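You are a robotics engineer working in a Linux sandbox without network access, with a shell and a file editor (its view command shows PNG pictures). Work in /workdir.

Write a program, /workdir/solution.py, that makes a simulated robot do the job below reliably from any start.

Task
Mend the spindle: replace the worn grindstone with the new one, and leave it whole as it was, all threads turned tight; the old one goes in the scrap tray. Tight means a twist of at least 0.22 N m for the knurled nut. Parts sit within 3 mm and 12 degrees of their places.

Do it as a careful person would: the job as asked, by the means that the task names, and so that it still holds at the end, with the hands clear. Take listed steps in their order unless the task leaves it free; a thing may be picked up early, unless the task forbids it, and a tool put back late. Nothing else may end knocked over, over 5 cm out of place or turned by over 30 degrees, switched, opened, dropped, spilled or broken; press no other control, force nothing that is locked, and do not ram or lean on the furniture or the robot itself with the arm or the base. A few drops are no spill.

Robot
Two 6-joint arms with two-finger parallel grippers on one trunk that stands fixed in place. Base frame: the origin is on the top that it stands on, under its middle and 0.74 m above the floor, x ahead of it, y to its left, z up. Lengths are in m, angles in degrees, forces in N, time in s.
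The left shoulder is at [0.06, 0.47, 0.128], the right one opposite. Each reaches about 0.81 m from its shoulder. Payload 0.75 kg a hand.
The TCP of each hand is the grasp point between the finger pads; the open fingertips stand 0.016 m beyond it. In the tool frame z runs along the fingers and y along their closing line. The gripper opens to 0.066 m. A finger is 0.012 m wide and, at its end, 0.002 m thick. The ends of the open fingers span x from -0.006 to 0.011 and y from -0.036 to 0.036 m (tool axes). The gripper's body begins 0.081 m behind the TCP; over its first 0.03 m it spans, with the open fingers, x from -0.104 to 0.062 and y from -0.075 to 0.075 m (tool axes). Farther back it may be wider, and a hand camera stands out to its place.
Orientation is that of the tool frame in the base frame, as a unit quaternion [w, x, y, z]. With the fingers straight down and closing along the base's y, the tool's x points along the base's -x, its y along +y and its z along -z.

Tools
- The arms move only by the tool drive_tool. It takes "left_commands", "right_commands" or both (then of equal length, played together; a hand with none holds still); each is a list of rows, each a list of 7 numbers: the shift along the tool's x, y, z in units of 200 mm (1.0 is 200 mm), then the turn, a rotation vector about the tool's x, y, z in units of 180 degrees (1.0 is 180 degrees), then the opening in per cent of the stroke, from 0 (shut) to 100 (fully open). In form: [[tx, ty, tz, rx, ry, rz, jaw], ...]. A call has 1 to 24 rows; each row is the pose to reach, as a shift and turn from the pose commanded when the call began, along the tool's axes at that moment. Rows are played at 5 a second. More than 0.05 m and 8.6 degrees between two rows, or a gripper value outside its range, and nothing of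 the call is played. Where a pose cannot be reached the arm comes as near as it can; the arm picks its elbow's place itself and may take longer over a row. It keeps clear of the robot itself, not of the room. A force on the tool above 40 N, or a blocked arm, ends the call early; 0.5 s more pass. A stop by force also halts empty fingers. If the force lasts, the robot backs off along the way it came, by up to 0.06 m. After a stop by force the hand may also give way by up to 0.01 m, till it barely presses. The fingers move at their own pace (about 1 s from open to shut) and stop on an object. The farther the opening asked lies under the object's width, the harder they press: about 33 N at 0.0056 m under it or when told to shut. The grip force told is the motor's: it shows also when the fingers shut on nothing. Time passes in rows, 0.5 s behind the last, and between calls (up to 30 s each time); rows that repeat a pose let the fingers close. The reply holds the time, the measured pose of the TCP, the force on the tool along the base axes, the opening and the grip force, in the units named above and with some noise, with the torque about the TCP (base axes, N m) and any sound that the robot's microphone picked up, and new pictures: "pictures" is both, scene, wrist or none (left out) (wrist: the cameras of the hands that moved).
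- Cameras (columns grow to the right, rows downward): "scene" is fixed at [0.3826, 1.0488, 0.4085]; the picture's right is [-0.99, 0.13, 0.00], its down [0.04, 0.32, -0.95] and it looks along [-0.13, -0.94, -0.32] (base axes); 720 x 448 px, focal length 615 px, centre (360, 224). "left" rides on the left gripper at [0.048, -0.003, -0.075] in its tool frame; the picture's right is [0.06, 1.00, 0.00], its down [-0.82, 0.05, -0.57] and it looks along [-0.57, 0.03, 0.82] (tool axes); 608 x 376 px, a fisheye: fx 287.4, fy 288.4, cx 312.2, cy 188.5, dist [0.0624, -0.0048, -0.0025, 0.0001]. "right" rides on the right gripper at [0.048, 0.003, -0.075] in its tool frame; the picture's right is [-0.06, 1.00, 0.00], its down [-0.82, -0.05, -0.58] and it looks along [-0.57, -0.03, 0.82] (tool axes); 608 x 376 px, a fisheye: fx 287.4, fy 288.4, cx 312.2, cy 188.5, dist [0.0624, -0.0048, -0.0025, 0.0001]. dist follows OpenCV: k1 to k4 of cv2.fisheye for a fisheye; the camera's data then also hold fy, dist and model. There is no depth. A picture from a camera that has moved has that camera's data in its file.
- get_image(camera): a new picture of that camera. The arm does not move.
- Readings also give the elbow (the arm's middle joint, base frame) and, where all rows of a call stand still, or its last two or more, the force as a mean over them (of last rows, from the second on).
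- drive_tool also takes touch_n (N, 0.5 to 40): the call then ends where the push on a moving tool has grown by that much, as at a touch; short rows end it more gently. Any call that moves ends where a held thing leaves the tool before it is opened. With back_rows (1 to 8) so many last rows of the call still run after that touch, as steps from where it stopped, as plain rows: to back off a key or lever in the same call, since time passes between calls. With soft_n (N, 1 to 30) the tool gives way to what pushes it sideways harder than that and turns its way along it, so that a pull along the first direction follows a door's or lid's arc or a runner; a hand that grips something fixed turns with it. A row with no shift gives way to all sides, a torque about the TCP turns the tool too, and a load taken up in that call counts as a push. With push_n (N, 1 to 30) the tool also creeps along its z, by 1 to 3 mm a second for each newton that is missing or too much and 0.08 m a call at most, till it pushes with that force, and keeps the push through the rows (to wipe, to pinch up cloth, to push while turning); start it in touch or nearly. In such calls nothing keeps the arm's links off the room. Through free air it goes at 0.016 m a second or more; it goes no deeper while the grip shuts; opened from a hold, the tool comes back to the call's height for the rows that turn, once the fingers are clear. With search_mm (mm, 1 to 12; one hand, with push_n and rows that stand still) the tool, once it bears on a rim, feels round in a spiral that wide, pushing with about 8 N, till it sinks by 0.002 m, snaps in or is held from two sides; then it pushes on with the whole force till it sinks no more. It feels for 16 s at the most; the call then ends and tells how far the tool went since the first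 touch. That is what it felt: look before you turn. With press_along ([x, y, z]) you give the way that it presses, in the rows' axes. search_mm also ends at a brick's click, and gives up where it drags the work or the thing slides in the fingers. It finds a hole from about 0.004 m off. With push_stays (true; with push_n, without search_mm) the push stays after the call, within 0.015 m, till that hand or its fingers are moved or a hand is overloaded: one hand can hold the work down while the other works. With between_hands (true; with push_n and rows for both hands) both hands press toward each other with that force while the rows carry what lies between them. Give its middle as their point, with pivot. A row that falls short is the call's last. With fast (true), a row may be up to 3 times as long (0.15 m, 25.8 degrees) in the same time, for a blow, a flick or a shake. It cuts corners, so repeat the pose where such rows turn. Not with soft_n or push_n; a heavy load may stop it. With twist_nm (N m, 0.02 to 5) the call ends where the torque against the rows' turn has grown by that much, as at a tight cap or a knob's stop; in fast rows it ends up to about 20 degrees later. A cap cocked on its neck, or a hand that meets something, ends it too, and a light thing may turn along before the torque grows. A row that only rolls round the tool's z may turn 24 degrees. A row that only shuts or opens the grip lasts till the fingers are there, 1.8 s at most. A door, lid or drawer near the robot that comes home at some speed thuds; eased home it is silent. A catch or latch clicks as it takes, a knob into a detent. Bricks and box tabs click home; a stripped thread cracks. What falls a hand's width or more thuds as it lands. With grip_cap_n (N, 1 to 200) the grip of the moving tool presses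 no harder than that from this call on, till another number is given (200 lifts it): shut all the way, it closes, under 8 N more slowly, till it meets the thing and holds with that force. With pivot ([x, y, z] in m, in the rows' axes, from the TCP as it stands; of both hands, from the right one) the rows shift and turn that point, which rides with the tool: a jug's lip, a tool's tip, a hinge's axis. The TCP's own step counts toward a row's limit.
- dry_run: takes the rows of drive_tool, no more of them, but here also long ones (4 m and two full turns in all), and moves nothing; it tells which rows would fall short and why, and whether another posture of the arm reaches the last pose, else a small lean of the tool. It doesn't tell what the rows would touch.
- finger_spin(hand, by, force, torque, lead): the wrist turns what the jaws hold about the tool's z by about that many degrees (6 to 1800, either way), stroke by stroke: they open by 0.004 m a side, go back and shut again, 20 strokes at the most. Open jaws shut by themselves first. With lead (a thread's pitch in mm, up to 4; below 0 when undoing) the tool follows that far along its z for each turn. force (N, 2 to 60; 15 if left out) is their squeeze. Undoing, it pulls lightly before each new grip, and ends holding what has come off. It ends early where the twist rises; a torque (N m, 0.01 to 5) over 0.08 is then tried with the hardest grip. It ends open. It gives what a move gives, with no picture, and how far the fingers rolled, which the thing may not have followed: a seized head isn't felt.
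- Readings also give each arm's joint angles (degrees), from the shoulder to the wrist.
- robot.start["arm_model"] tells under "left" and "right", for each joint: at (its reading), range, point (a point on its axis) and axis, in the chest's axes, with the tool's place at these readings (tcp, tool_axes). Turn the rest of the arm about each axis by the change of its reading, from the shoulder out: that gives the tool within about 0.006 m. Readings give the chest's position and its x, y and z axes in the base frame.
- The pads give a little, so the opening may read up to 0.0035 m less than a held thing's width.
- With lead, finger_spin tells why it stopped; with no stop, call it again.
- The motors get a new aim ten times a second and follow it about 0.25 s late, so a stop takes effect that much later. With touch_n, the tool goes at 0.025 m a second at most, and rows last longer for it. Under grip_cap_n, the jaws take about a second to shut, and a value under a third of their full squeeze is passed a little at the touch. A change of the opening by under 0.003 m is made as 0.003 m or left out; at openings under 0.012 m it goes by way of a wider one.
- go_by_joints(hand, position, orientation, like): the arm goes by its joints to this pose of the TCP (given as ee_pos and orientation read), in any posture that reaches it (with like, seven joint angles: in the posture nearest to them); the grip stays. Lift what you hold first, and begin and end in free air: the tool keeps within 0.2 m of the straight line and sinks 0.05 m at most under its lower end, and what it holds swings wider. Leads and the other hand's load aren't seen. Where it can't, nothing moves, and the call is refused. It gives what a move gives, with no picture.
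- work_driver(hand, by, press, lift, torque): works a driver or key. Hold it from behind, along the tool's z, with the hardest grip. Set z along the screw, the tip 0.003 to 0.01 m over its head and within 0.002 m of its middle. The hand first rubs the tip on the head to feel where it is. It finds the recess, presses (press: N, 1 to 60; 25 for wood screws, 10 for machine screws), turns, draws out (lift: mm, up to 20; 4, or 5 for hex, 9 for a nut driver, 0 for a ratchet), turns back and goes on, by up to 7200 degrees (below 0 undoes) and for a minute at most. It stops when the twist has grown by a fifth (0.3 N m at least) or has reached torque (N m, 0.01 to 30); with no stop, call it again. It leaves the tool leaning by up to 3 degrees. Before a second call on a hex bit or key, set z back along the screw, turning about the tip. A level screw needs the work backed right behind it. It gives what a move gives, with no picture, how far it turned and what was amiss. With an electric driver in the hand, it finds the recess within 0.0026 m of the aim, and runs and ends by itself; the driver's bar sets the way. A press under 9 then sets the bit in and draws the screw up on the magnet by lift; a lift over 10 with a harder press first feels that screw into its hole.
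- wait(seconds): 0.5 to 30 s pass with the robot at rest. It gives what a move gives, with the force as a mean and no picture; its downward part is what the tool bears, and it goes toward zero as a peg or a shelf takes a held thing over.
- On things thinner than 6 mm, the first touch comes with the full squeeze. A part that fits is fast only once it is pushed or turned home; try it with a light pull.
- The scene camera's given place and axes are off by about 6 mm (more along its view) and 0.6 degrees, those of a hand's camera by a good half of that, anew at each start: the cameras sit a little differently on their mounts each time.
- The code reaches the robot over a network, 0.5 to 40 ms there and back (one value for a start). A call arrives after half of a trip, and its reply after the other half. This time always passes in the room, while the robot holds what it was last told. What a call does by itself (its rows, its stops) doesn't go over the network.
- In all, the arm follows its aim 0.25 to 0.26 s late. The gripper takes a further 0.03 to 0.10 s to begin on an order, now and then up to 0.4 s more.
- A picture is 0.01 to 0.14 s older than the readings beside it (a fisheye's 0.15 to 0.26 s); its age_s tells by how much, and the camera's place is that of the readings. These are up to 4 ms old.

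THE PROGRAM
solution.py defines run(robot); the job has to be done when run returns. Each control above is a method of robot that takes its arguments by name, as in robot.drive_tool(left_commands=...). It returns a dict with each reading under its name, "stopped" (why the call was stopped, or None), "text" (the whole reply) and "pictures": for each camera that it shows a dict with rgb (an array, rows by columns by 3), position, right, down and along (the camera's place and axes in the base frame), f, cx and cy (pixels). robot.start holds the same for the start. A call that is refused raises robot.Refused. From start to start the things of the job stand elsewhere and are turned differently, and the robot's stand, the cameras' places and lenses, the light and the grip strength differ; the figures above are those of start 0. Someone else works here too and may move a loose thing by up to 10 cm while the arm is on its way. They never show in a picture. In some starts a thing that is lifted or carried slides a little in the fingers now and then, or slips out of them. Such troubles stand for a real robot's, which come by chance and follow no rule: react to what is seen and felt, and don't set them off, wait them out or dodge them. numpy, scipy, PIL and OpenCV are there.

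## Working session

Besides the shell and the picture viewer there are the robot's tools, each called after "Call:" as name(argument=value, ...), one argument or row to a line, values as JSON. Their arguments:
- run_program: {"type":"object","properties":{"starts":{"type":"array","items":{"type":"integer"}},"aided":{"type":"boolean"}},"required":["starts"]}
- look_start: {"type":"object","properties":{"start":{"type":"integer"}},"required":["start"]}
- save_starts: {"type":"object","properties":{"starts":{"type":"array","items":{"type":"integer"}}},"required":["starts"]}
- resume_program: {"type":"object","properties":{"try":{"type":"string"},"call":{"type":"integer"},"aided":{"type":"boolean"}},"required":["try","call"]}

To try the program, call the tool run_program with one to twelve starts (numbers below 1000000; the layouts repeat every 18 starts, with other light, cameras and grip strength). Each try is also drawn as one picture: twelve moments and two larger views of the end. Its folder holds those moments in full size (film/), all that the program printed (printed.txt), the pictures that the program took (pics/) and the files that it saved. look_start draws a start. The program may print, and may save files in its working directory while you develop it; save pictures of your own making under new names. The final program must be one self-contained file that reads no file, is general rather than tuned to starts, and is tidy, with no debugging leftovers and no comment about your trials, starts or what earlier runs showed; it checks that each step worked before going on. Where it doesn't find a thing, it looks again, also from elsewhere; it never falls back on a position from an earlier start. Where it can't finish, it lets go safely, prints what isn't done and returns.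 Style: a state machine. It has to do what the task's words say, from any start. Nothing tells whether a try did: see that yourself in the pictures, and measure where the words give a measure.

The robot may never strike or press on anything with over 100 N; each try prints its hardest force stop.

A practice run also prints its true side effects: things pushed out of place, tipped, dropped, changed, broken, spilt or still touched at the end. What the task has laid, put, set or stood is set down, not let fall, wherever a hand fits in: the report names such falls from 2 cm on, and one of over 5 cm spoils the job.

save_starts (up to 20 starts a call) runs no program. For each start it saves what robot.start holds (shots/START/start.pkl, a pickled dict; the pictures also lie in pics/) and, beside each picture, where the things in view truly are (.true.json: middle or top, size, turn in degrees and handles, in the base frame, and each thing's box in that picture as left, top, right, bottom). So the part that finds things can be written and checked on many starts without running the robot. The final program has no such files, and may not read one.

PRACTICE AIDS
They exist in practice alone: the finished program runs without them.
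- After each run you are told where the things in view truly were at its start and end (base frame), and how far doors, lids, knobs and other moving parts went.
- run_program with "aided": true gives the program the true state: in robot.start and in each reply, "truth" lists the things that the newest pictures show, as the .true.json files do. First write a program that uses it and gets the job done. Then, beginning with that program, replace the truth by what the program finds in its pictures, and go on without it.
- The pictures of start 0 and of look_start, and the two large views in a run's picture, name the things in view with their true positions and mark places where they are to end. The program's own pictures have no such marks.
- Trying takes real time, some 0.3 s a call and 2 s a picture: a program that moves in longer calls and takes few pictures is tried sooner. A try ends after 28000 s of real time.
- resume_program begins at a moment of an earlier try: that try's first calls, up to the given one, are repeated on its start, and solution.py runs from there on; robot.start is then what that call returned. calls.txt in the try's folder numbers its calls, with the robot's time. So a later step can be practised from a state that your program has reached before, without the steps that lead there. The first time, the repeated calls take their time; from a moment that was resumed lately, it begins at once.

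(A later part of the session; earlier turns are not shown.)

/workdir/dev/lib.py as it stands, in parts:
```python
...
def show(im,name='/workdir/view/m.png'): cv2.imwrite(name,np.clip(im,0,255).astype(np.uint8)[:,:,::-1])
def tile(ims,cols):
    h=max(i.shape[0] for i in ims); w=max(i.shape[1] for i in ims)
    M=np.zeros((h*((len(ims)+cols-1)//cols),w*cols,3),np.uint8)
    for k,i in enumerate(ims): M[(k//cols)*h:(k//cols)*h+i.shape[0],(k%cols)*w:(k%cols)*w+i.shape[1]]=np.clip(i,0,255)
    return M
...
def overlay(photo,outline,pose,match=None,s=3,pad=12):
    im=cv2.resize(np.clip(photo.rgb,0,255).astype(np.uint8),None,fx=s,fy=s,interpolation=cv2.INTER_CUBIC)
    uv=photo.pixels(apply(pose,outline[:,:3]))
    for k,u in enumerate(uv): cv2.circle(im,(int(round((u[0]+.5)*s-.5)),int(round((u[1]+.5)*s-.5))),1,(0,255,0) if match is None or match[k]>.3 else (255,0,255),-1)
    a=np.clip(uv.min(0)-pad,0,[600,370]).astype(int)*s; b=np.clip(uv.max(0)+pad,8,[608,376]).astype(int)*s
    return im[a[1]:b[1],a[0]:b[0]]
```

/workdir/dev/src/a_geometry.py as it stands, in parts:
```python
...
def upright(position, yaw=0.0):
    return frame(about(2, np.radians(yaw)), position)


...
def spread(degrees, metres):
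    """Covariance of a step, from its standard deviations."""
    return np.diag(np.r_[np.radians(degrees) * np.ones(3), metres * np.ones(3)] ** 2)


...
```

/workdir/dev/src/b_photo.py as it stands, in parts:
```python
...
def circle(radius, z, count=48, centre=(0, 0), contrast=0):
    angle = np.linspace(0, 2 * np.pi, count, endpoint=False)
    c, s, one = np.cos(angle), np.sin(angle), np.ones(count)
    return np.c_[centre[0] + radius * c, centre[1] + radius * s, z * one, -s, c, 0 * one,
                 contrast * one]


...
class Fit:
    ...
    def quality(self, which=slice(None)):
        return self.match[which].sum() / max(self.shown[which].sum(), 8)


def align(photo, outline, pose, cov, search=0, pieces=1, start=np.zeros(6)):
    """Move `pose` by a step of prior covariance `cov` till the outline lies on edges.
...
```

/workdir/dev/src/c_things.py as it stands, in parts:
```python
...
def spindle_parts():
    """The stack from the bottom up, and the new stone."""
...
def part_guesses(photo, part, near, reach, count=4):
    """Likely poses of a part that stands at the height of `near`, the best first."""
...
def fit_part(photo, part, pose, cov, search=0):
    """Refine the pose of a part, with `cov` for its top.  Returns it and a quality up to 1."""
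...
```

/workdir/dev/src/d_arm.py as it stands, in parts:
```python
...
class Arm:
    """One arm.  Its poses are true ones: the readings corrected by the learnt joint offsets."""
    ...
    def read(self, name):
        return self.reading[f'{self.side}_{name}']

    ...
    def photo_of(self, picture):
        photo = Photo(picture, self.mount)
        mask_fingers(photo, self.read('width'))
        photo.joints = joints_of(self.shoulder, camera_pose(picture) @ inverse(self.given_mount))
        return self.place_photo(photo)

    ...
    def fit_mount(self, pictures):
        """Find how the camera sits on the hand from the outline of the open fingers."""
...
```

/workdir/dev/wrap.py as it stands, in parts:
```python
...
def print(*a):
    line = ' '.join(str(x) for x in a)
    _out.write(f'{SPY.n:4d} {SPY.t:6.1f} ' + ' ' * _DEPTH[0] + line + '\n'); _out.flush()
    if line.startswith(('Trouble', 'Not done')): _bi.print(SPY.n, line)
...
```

```bash
cd /workdir; cut -c1-230 runs/021_start0/out.txt
```

```text
   0    0.0 survey 
   1    1.8  travel . left (380.0,370.0,320.0) y-15/l-0 = None miss (2.0,0.9,0.7)
   3    3.7  travel . left (270.0,250.0,320.0) y-20/l-0 = None miss (-4.2,-2.0,-2.2)
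   5    5.4  travel . left (150.0,200.0,320.0) y-15/l18 = None miss (1.7,2.8,-1.5)
   7    7.7  travel . left (200.0,300.0,320.0) y-70/l12 = None miss (-0.2,-2.1,2.1)
   9   10.7  travel . left (300.0,420.0,325.0) y-0/l-0 = None miss (2.6,0.4,-0.4)
  10   12.4  travel . right (380.0,-370.0,320.0) y15/l-0 = None miss (0.1,-0.8,-0.3)
  12   14.3  travel . right (270.0,-250.0,320.0) y20/l-0 = None miss (-1.2,2.3,-2.6)
  14   16.0  travel . right (150.0,-200.0,320.0) y15/l18 = None miss (-2.7,-5.2,1.6)
  16   18.3  travel . right (200.0,-300.0,320.0) y70/l12 = None miss (3.3,4.6,-1.0)
  17   18.3 gauge 
  17   18.3  look_at left (243.1,187.4,62.0) 30 110
  18   46.6   travel . right (300.0,-420.0,325.0) y-0/l-0 = None miss (-1.9,-1.4,0.4)
  19   49.1   travel . left (195.2,270.4,288.8) y-60/l-10 = None miss (-2.6,1.4,-1.1)
  20   49.1  = . 
  20   49.1  learn . left . (243.1,187.4,12.0) = True 
  20   49.1  learn . left . (239.2,182.9,12.0) = False 
  20   49.1  learn . left . (239.2,182.9,12.0) = True 
  20   49.1  learn . left . (239.2,182.9,12.0) = True 
  20   49.1  learn . left . (239.2,182.9,12.0) = True 
  20   49.1  learn . right . (239.2,182.9,12.0) = False 
  20   49.1  learn . right . (239.2,182.9,12.0) = False 
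  20   49.1  learn . right . (239.2,182.9,12.0) = False 
  20   49.1  learn . right . (239.2,182.9,12.0) = False 
  20   49.1  look_at left (239.2,182.9,62.0) 12 110
  22   53.0   travel . left (220.4,234.5,302.0) y-70/l-0 = None miss (-0.7,-1.6,1.6)
  23   53.0  = . 
  23   53.0  learn . left . (239.2,182.9,12.0) = True 
  23   53.0  choose_stances  = None left stroke (np.int64(-140), np.int64(0)) lean 0 (250.2,174.7,84.2) y-70/l5 (250.0,175.3,109.0) y-70/l-0 (250.0,175.3,120.0) y-70/l-0 (250.8,175.7,150.0) y-50/l-0 spindle (249.2,177.6,0.0)@-135 
  23   53.0 guard_off 
  23   53.0  take guard table
  23   53.0   take_hold left guard .
  24   59.0    travel . left (250.8,175.7,209.0) y-50/l-0 = None miss (1.1,2.8,0.4)
  25   59.0     fit_part . guard (250.4,175.8,12.0)@0 . = ((250.1,175.8,11.3)@0, 0.4898) 
  25   59.0    spot . guard (249.2,177.6,12.0) 0.012 = True (250.1,175.8,11.3) err(2.1,-1.2,-0.7) tilt 0 yaw -135.0
  28   61.8    settle left (251.7,173.9,168.3) y-50/l-0 = None miss (0.1,0.5,0.1) 0.3deg
  29   61.8     fit_part . guard (250.7,175.2,11.3)@0 . = ((250.6,175.3,9.4)@0, 0.4579) 
  29   61.8    spot . guard (250.1,175.8,11.3) 0.012 = True (250.6,175.3,9.4) err(2.6,-1.7,-2.6) tilt 0 yaw -135.0
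  34   65.4    lower left (252.2,173.4,147.4) y-50/l-0 = False miss (0.7,-0.1,0.5) F [0.7, -0.2, 2.1]
  36   66.7     fit_part . guard (250.6,175.3,9.4)@-135 . = ((250.8,174.5,10.4)@-135, 0.2704) 
  36   66.7 Trouble while trying to take off the guard: the guard does not sit well in the hand
  36   66.7 recover 
  37   68.0 guard_off 
  37   68.0  take guard table
  37   68.0   take_hold left guard .
  39   70.3    travel . left (250.8,175.7,209.0) y-50/l-0 = None miss (0.9,-1.8,1.3)
  40   70.3     fit_part . guard (250.6,174.7,9.4)@0 . = ((250.0,175.7,11.4)@0, 0.5216) 
  40   70.3    spot . guard (250.6,175.3,9.4) 0.012 = True (250.0,175.7,11.4) err(2.0,-1.3,-0.6) tilt 0 yaw -135.0
  46   75.6    settle left (250.2,176.1,171.0) y-50/l-0 = None miss (-0.2,-0.5,0.9) 0.2deg
  47   75.6     fit_part . guard (250.0,175.7,11.4)@0 . = ((250.1,175.8,9.5)@0, 0.4696) 
  47   75.6    spot . guard (250.0,175.7,11.4) 0.012 = True (250.1,175.8,9.5) err(2.1,-1.2,-2.5) tilt 0 yaw -135.0
  53   79.9    lower left (250.3,176.2,150.1) y-50/l-0 = False miss (-0.1,-0.5,0.1) F [0.8, -1.9, 2.7]
  55   81.2     fit_part . guard (250.1,175.8,9.5)@-135 . = ((250.8,174.6,12.5)@-135, 0.6368) 
  55   81.2    check_hold left guard = None hold (-1.2,-0.3,136.9) w 0.025 err(2.8,-2.4,0.5) tilt 0 yaw -135.0
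  55   81.2   = True w 0.025 hold (-1.2,-0.3,136.9)
  56   82.6   ** stopped: None heard: pop
  56   82.6  = left 
  56   82.6  park left spindle
  56   82.6   choose_spot left spindle = (180.0,360.0,0.0)@-175 
  56   82.6   set_down left (180.0,360.0,0.0)@-175
  58   87.4    travel . left (180.2,361.3,181.9) y-90/l-0 = None miss (2.2,1.2,1.1)
  59   87.4     fit_part . guard (182.6,359.9,46.1)@-175 . = ((182.3,360.2,45.2)@-175, 0.3238) 
  59   87.4    check_hold left guard = None hold (-0.9,-0.5,137.9) w 0.025 err(4.3,-0.8,2.2) tilt 1 yaw -175.0
  65   91.9    settle left (180.5,361.1,167.9) y-90/l-0 = None miss (0.1,-0.5,0.1) 0.1deg
  74   98.3    lower left (180.5,361.1,119.9) y-90/l-0 = True miss (1.2,-1.7,19.1) F [2.8, -1.4, 2.7]
  76  100.9   let_go left table = None 
  76  100.9 nut_off 
  76  100.9  take_hold left nut .
  78  105.0   travel . left (251.7,177.6,176.0) y-0/l-0 = None miss (-2.0,1.4,-2.6)
  79  105.0    fit_part . nut (251.6,174.6,100.0)@0 . = ((250.9,174.8,101.6)@0, 0.8602) 
  79  105.0   spot . nut (249.2,177.6,100.0) 0.012 = True (250.9,174.8,101.6) err(3.9,-2.2,1.6) tilt 0 yaw -135.0
  82  107.8   settle left (253.4,174.8,137.6) y-0/l-0 = None miss (0.1,-0.2,1.9) 0.2deg
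  83  107.8    fit_part . nut (250.9,174.2,101.6)@0 . = ((251.5,174.4,101.0)@-0, 0.8404) 
  83  107.8   spot . nut (250.9,174.8,101.6) 0.012 = True (251.5,174.4,101.0) err(4.5,-2.6,1.0) tilt 0 yaw -135.0
  88  111.4   lower left (254.0,174.4,121.0) y-0/l-0 = False miss (0.2,0.3,-1.4) F [1.0, -1.3, 2.5]
  90  112.7    fit_part . nut (251.5,174.4,101.0)@0 . = ((252.2,174.4,100.7)@-0, 0.9124) 
  90  112.7   check_hold left nut = None hold (2.4,0.0,18.1) w 0.0323 err(5.2,-2.6,0.7) tilt 0 yaw -135.0
  90  112.7  = True w 0.0323 hold (2.4,0.0,18.1)
  93  118.1   fit_part . nut (251.5,174.4,101.0)@0 . = ((250.5,173.7,100.9)@-0, 0.8117) 
  98  125.7  turn_nut -140 0 = False foot (250.5,173.7,101.6) T 0.09 F [-4.0, 6.1, 7.1] w 0.033 err(3.5,-3.3,0.6) tilt 0 yaw 5.0
 101  131.1   fit_part . nut (250.5,173.7,101.6)@0 . = ((250.8,174.2,101.2)@-0, 0.7566) 
 106  138.6  turn_nut -140 0 = False foot (250.8,174.2,101.8) T -0.00 F [1.0, 0.4, 2.1] w 0.0328 err(3.8,-2.8,0.8) tilt 0 yaw 143.0
 109  144.0   fit_part . nut (250.8,174.2,101.8)@0 . = ((250.5,173.9,102.0)@-0, 0.7923) 
 114  151.7  turn_nut -140 0 = False foot (250.5,173.9,102.7) T 0.02 F [-1.3, 3.3, -6.9] w 0.0323 err(3.5,-3.1,0.7) tilt 0 yaw -76.0
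 117  157.1   fit_part . nut (250.5,173.9,102.7)@0 . = ((250.6,174.3,102.6)@0, 0.8176) 
 122  164.9  turn_nut -140 0 = False foot (250.6,174.3,103.3) T 0.08 F [0.6, -0.9, -0.2] w 0.033 err(3.6,-2.7,0.3) tilt 0 yaw 64.0
 125  170.3   fit_part . nut (250.6,174.3,103.3)@0 . = ((250.6,174.1,103.6)@-0, 0.8258) 
 130  177.7  turn_nut -140 0 = False foot (250.6,174.1,104.2) T 0.02 F [0.8, 0.4, -0.3] w 0.033 err(3.6,-2.9,1.2) tilt 0 yaw -157.0
 133  183.1   fit_part . nut (250.6,174.1,104.2)@0 . = ((250.5,174.2,104.2)@-0, 0.9145) 
 138  190.8  turn_nut -140 0 = False foot (250.5,174.2,104.8) T 0.09 F [-2.7, 2.4, 5.2] w 0.0323 err(3.5,-2.8,0.8) tilt 0 yaw -17.0
 141  196.7   fit_part . nut (250.5,174.2,104.8)@0 . = ((250.6,174.2,105.2)@0, 0.8539) 
 145  203.5  turn_nut -140 0 = False foot (250.6,174.2,105.9) T 0.11 F [-1.1, 1.0, 4.2] w 0.033 err(3.6,-2.8,0.9) tilt 0 yaw 122.0
 148  209.0   fit_part . nut (250.6,174.2,105.9)@0 . = ((250.8,173.9,105.5)@-0, 0.7232) 
 153  216.6  turn_nut -140 0 = False foot (250.8,173.9,106.2) T 0.02 F [0.7, -0.4, 0.3] w 0.0328 err(3.8,-3.1,1.2) tilt 0 yaw -99.0
 156  222.0   fit_part . nut (250.8,173.9,106.2)@0 . = ((250.5,174.0,105.9)@-0, 0.8223) 
 161  229.6  turn_nut -140 0 = False foot (250.5,174.0,106.6) T 0.06 F [2.0, -1.5, 5.1] w 0.0325 err(3.5,-3.0,0.6) tilt 0 yaw 42.0
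 164  235.4   fit_part . nut (250.5,174.0,106.6)@0 . = ((250.6,174.2,106.8)@0, 0.7398) 
 169  243.0  turn_nut -140 0 = False foot (250.6,174.2,107.5) T 0.07 F [-0.8, 2.0, 3.3] w 0.033 err(3.6,-2.8,0.5) tilt 0 yaw -178.0
 172  248.8   fit_part . nut (250.6,174.2,107.5)@0 . = ((250.8,173.8,107.5)@-0, 0.7241) 
 177  256.2  turn_nut -140 0 = False foot (250.8,173.8,108.2) T 0.08 F [-2.3, 3.8, 2.5] w 0.0325 err(3.8,-3.2,1.2) tilt 0 yaw -40.0
 179  257.6  nut_comes_up  = False 
 182  263.0   fit_part . nut (250.8,173.8,108.2)@0 . = ((250.8,173.9,107.8)@0, 0.7416) 
 185  269.0  turn_nut -140 0 = False foot (250.8,173.9,108.4) T 0.05 F [-0.3, 0.6, -2.4] w 0.0323 err(3.8,-3.1,0.4) tilt 0 yaw 103.0
 188  271.1  nut_comes_up  = False 
 191  276.5   fit_part . nut (250.8,173.9,108.4)@0 . = ((250.1,174.1,108.9)@0, 0.7461) 
 194  282.7  turn_nut -140 0 = False foot (250.1,174.1,109.5) T 0.08 F [2.6, -2.0, 0.0] w 0.033 err(3.1,-2.9,0.5) tilt 0 yaw -117.0
 196  284.1  nut_comes_up  = False 
 199  289.6   fit_part . nut (250.1,174.1,109.5)@0 . = ((250.4,173.8,109.6)@0, 0.6417) 
 204  297.3  turn_nut -140 0 = False foot (250.4,173.8,110.3) T 0.04 F [1.1, -1.5, 4.4] w 0.0328 err(3.4,-3.2,1.3) tilt 0 yaw 22.0
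 206  298.8  nut_comes_up  = False 
 209  304.2   fit_part . nut (250.4,173.8,110.3)@0 . = ((250.6,174.1,110.3)@0, 0.6672) 
 212  310.4  turn_nut -140 0 = False foot (250.6,174.1,111.0) T 0.02 F [4.9, -6.8, -1.3] w 0.0323 err(3.6,-2.9,1.0) tilt 0 yaw 164.0
 214  311.8  nut_comes_up  = False 
 217  317.2   fit_part . nut (250.6,174.1,111.0)@0 . = ((250.6,173.9,110.9)@-0, 0.7345) 
 220  323.2  turn_nut -140 0 = False foot (250.6,173.9,111.6) T 0.08 F [-2.7, 7.8, 0.0] w 0.033 err(2.6,-2.1,1.6) tilt 1 yaw -55.0
 222  324.6  nut_comes_up  = True 
 223  325.5  take nut table
 223  325.5  = left 
 223  325.5  park left spindle
 223  325.5   choose_spot left spindle = (360.0,280.0,0.0)@20 
 223  325.5   set_down left (360.0,280.0,0.0)@20
 225  332.0    travel . left (362.4,281.1,64.1) y19/l0 = None miss (2.9,-0.1,5.3)
 226  332.0     fit_part . nut (363.0,279.7,50.3)@20 . = ((363.0,280.1,50.3)@20, 0.9167) 
 226  332.0    check_hold left nut = None hold (2.4,0.1,19.1) w 0.033 err(6.0,-1.9,1.3) tilt 2 yaw -34.0
 232  336.7    settle left (362.3,280.8,49.1) y19/l0 = None miss (-0.4,-0.5,3.2) 0.5deg
 242  343.7    lower left (362.3,280.8,1.1) y19/l0 = True miss (0.7,1.0,17.8) F [-1.5, 1.3, 6.2]
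 244  346.1   let_go left table = None 
 244  346.1 flange_off 
 244  346.1  take flange table
 244  346.1   take_hold left flange .
 246  351.0    travel . left (250.0,175.3,162.0) y-70/l-0 = None miss (-2.1,1.1,1.7)
 247  351.0     fit_part . flange (251.0,175.2,86.0)@0 . = ((250.6,174.9,86.9)@0, 0.7657) 
 247  351.0    spot . flange (249.2,177.6,86.0) 0.012 = True (250.6,174.9,86.9) err(3.6,-2.1,0.9) tilt 0 yaw -135.0
 250  354.1    settle left (251.4,172.5,122.9) y-70/l-0 = None miss (-0.4,-0.3,0.5) 0.3deg
 251  354.1     fit_part . flange (250.6,175.5,86.9)@0 . = ((251.0,174.7,85.6)@0, 0.6092) 
 251  354.1    spot . flange (250.6,174.9,86.9) 0.012 = True (251.0,174.7,85.6) err(4.0,-2.3,-0.4) tilt 0 yaw -135.0
 255  357.0    lower left (251.8,172.3,108.6) y-70/l-0 = False miss (-0.6,-0.1,0.9) F [0.4, -0.5, 3.5]
 257  358.1     fit_part . flange (251.0,174.7,85.6)@-70 . = ((251.1,174.3,87.3)@-70, 0.4633) 
 257  358.1    check_hold left flange = None hold (2.1,-0.2,22.2) w 0.026 err(4.1,-2.7,1.3) tilt 0 yaw -135.0
 257  358.1   = True w 0.026 hold (2.1,-0.2,22.2)
 258  359.7  = left 
 258  359.7  park left spindle
 258  359.7   choose_spot left spindle = (360.0,460.0,0.0)@-20 
 258  359.7   set_down left (360.0,460.0,0.0)@-20
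 260  364.6    travel . left (362.1,459.4,67.2) y-20/l0 = None miss (-1.8,-2.1,4.2)
 261  364.6     fit_part . flange (358.5,457.9,49.1)@-20 . = ((358.8,458.0,49.7)@-20, 0.5311) 
 261  364.6    check_hold left flange = None hold (1.9,0.0,21.7) w 0.026 err(6.8,-1.0,1.7) tilt 1 yaw -85.0
 273  374.1    settle left (361.8,459.3,51.7) y-20/l0 = None miss (0.6,-0.4,2.3) 0.3deg
 283  381.1    lower left (361.8,459.3,3.7) y-20/l0 = True miss (0.7,-0.5,18.9) F [1.8, 0.0, 7.7]
 285  383.5   let_go left table = None 
 285  383.5 worn_out 
 285  383.5  bring worn stone tray
 285  383.5   take worn stone tray
 285  383.5    take_hold left worn stone .
 287  388.2     travel . left (250.2,174.7,148.2) y-70/l5 = None miss (4.5,0.7,3.8)
 288  388.2     spot . worn stone (249.2,177.6,61.0) 0.012 = False (249.2,177.6,61.0) err(2.2,0.6,0.0) tilt 0 yaw -135.0
 288  388.2 Trouble while trying to put the worn stone in the scrap tray: the worn stone does not show on the spindle
 288  388.2 recover 
 289  389.6 worn_out 
 289  389.6  bring worn stone tray
 289  389.6   take worn stone tray
 289  389.6    take_hold left worn stone .
 291  391.5     travel . left (250.2,174.7,148.2) y-70/l5 = None miss (1.3,0.9,0.7)
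 292  391.5     spot . worn stone (249.2,177.6,61.0) 0.012 = False (249.2,177.6,61.0) err(2.2,0.6,0.0) tilt 0 yaw -135.0
 292  391.5 Trouble while trying to put the worn stone in the scrap tray: the worn stone does not show on the spindle
 292  391.5 recover 
 292  391.5 worn_out 
 292  391.5  bring worn stone tray
 292  391.5   take worn stone tray
 292  391.5    take_hold left worn stone .
 294  393.4     travel . left (250.2,174.7,148.2) y-70/l5 = None miss (-0.1,0.3,2.3)
 295  393.4     spot . worn stone (249.2,177.6,61.0) 0.012 = False (249.2,177.6,61.0) err(2.2,0.6,0.0) tilt 0 yaw -135.0
 295  393.4 Trouble while trying to put the worn stone in the scrap tray: the worn stone does not show on the spindle
 295  393.4 recover 
 295  393.4 worn_out 
 295  393.4  bring worn stone tray
 295  393.4   take worn stone tray
 295  393.4    take_hold left worn stone .
 297  395.4     travel . left (250.2,174.7,148.2) y-70/l5 = None miss (0.1,-1.0,3.6)
 298  395.4     spot . worn stone (249.2,177.6,61.0) 0.012 = False (249.2,177.6,61.0) err(2.2,0.6,0.0) tilt 0 yaw -135.0
 298  395.4 Trouble while trying to put the worn stone in the scrap tray: the worn stone does not show on the spindle
 298  395.4 recover 
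 298  395.4 worn_out 
 298  395.4  bring worn stone tray
 298  395.4   take worn stone tray
 298  395.4    take_hold left worn stone .
 300  397.4     travel . left (250.2,174.7,148.2) y-70/l5 = None miss (0.4,-1.1,3.0)
 301  397.4     spot . worn stone (249.2,177.6,61.0) 0.012 = False (249.2,177.6,61.0) err(2.2,0.6,0.0) tilt 0 yaw -135.0
 301  397.4 Trouble while trying to put the worn stone in the scrap tray: the worn stone does not show on the spindle
 301  397.4 recover 
 301  397.4 worn_out 
 301  397.4  bring worn stone tray
 301  397.4   take worn stone tray
 301  397.4    take_hold left worn stone .
 303  399.5     travel . left (250.2,174.7,148.2) y-70/l5 = None miss (0.1,-1.7,4.1)
 304  399.5     spot . worn stone (249.2,177.6,61.0) 0.012 = False (249.2,177.6,61.0) err(2.2,0.6,0.0) tilt 0 yaw -135.0
 304  399.5 Trouble while trying to put the worn stone in the scrap tray: the worn stone does not show on the spindle
 304  399.5 Not done: put the worn stone in the scrap tray; fit the new stone; fit the flange; start the nut on its thread; run the nut down; tighten the nut; fit the guard; check that all is in place
 304  399.5 leave 
 304  399.5  recover 
 305  402.6  travel . left (300.0,420.0,325.0) y-0/l-0 = None miss (-3.4,0.9,0.1)
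```

View /workdir/runs/021_start0/film.png

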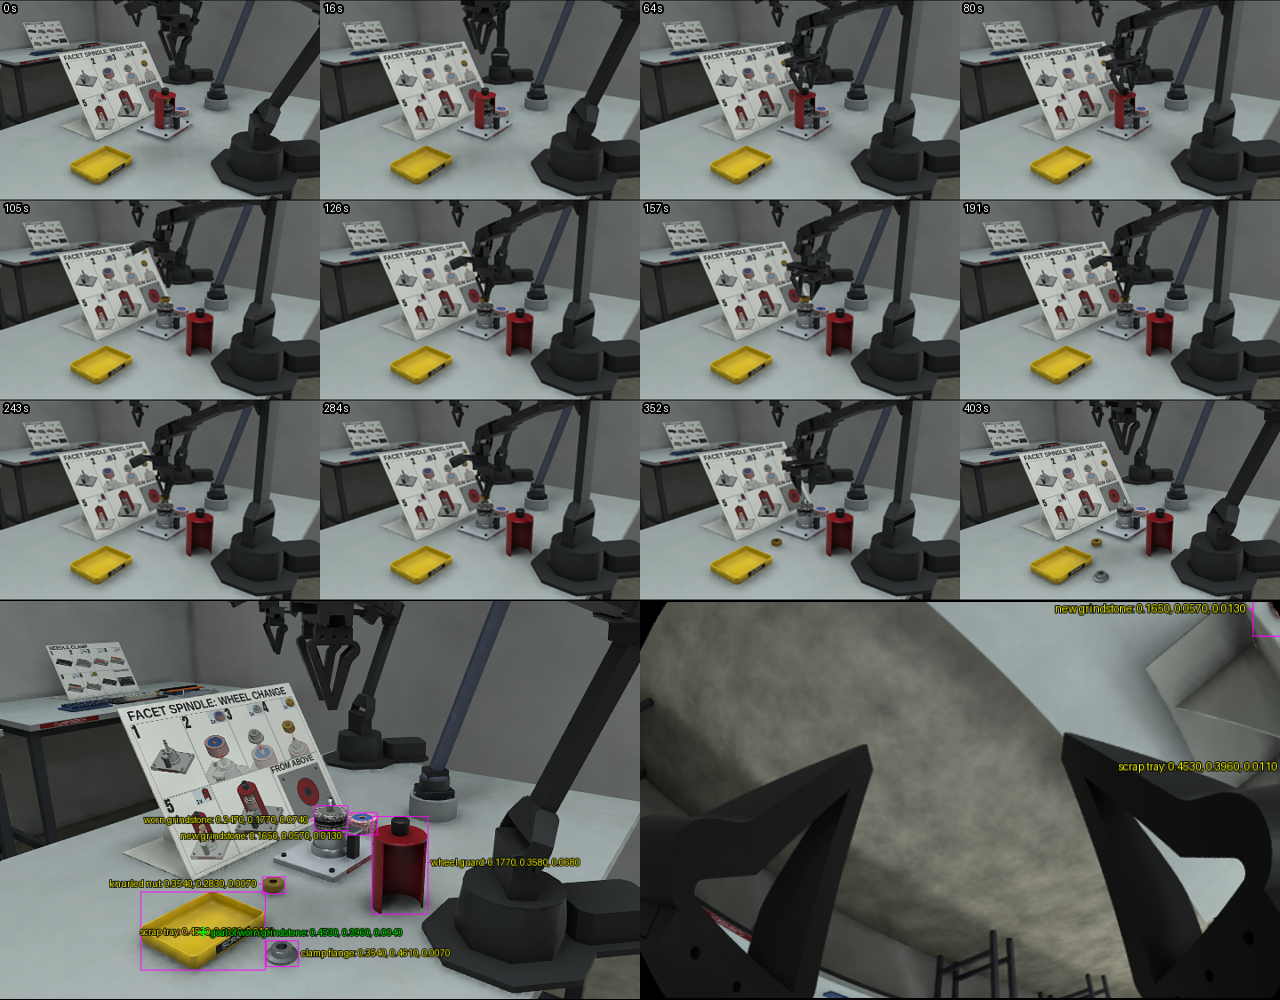

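```bash
cd /workdir; cat >> dev/lib.py <<'E'
class Fake:
    def __init__(s,start): s.start=start
def load(run):
    run=glob.glob(f'/workdir/runs/{run}*')[0]; return {n:(name,st,kw,r) for n,name,st,kw,r in pickle.load(open(run+'/log.pkl','rb'))}
def pic(L,n): return next(iter(L[n][3]['pictures'].values()))
E
cd dev; python3 - <<'E'
from lib import *
L=load('021')
show(tile([pic(L,n)['rgb'] for n in (25,36,59,79,83,90,247,251,257,288)],3))
E
```

```text
(no output)
```

View /workdir/view/m.png

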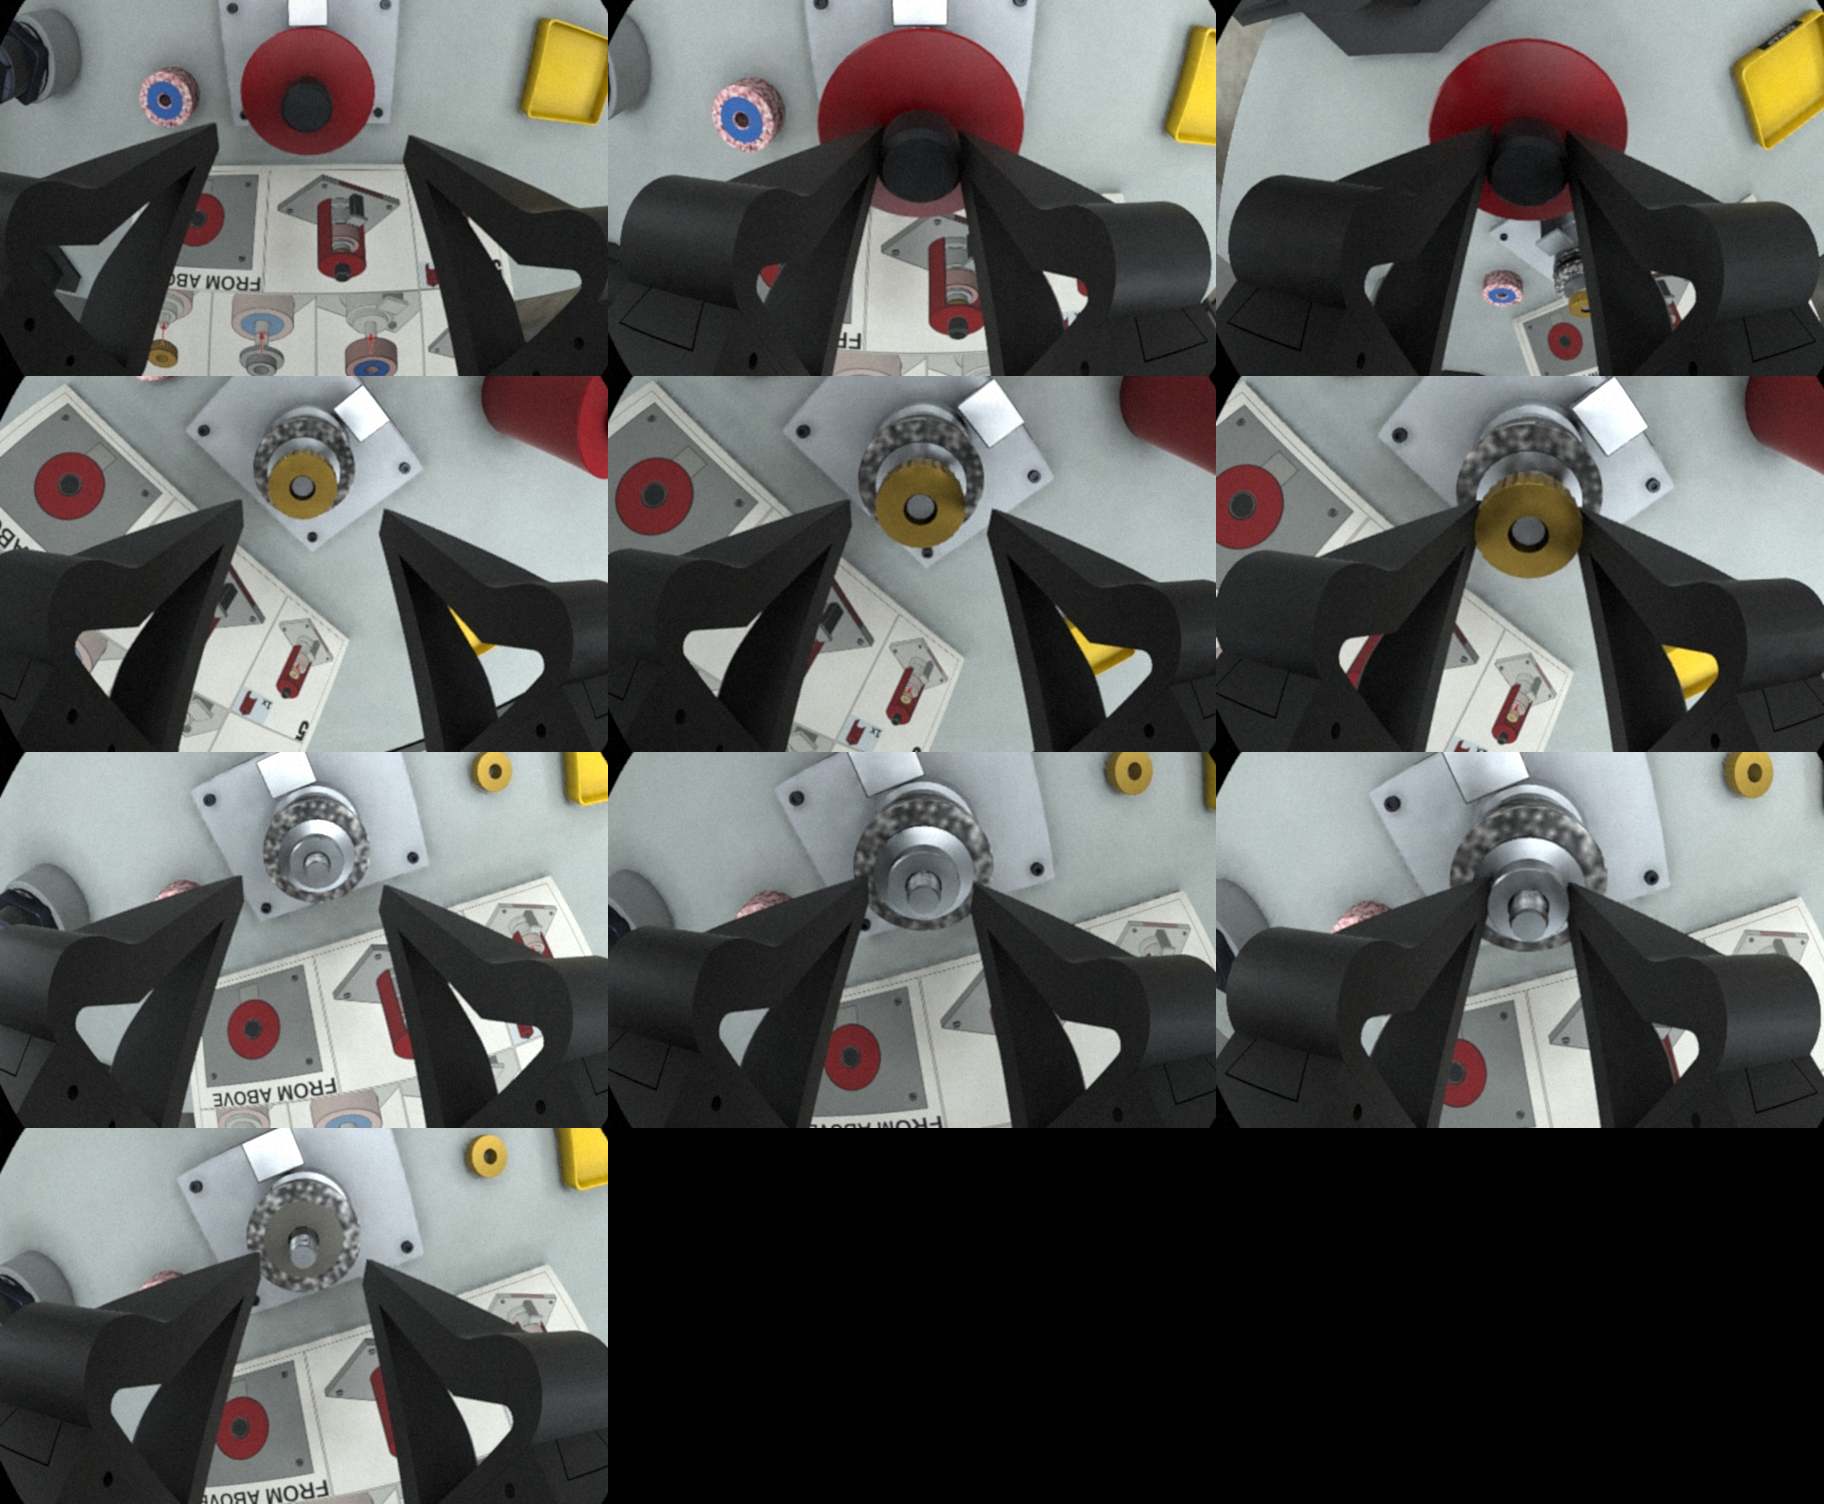

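```bash
cd /workdir/dev; python3 - <<'E'
from lib import *
L=load('021')
rb=Fake(pickle.load(open('/workdir/shots/0/start.pkl','rb'))); arm=Arm(rb,'left'); arm.fit_mount([pic(L,n) for n in (2,4,6,8)])
print(open('/workdir/runs/021_start0/out.txt').read().split('offs')[1][:60])
parts=spindle_parts(); worn=parts[0]
ims=[]
for n in (288,292,295,298,301,304):
    arm.reading=L[n-1][3] if 't' in L[n-1][3] else L[n-2][3]
    ph=arm.photo_of(pic(L,n))
    g=part_guesses(ph,worn,np.array([.247,.177,.061]),.02)
    near=g[0][1] if g else upright([.247,.177,.061])
    pose,q=fit_part(ph,worn,near,spread(.1,.003),search=10)
    o=np.vstack([circle(.029,.025,60),circle(.0208,.025,40),circle(.005,.0505,24)])
    f=align(ph,o,pose,spread(.1,.003),6)
    print(n,[(round(s,2),p[:3,3]) for s,p in g[:2]],pose[:3,3],q,f.pose[:3,3],f.quality(slice(0,60)),f.quality(slice(60,100)),f.quality(slice(100,None)))
    ims.append(overlay(ph,o,f.pose,f.match,s=4))
show(tile(ims,3))
E
```

```text
 [-0.2  0.6 -1.  -0.3 -0.4 -3. ]
  23   53.0 guard_off 
  23
288 [(np.float64(0.18), array([0.25  , 0.1824, 0.061 ])), (np.float64(0.18), array([0.2494, 0.1788, 0.061 ]))] [0.2485 0.1824 0.0612] 0.5049309313406393 [0.2486 0.1822 0.0611] 0.6978850060946021 0.4986789379604593 0.5
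292 [(np.float64(0.2), array([0.247 , 0.1818, 0.061 ])), (np.float64(0.18), array([0.2482, 0.1788, 0.061 ]))] [0.2483 0.1823 0.0613] 0.47668884718562193 [0.2485 0.1821 0.0615] 0.6639440499188117 0.43905842957908997 0.5833333333333334
295 [(np.float64(0.21), array([0.2476, 0.1818, 0.061 ])), (np.float64(0.16), array([0.2386, 0.1926, 0.061 ]))] [0.2486 0.1818 0.0609] 0.47428811617507005 [0.2486 0.1818 0.0611] 0.7269402296841913 0.4202693276107289 0.5
298 [(np.float64(0.2), array([0.2476, 0.1818, 0.061 ])), (np.float64(0.19), array([0.2488, 0.1788, 0.061 ]))] [0.2487 0.1824 0.0619] 0.528113394513086 [0.2488 0.1821 0.0616] 0.759279551029641 0.47151329550984344 0.5
301 [(np.float64(0.19), array([0.2488, 0.1788, 0.061 ])), (np.float64(0.19), array([0.247 , 0.1818, 0.061 ]))] [0.2485 0.182  0.0613] 0.5000947217748198 [0.2486 0.182  0.0615] 0.7075191898710285 0.4495012979777474 0.6036363199407923
304 [(np.float64(0.19), array([0.25  , 0.1824, 0.061 ])), (np.float64(0.18), array([0.2488, 0.1788, 0.061 ]))] [0.2485 0.1824 0.0616] 0.4351130755756042 [0.2487 0.1821 0.0612] 0.7542063285722013 0.4645132834742075 0.5
```

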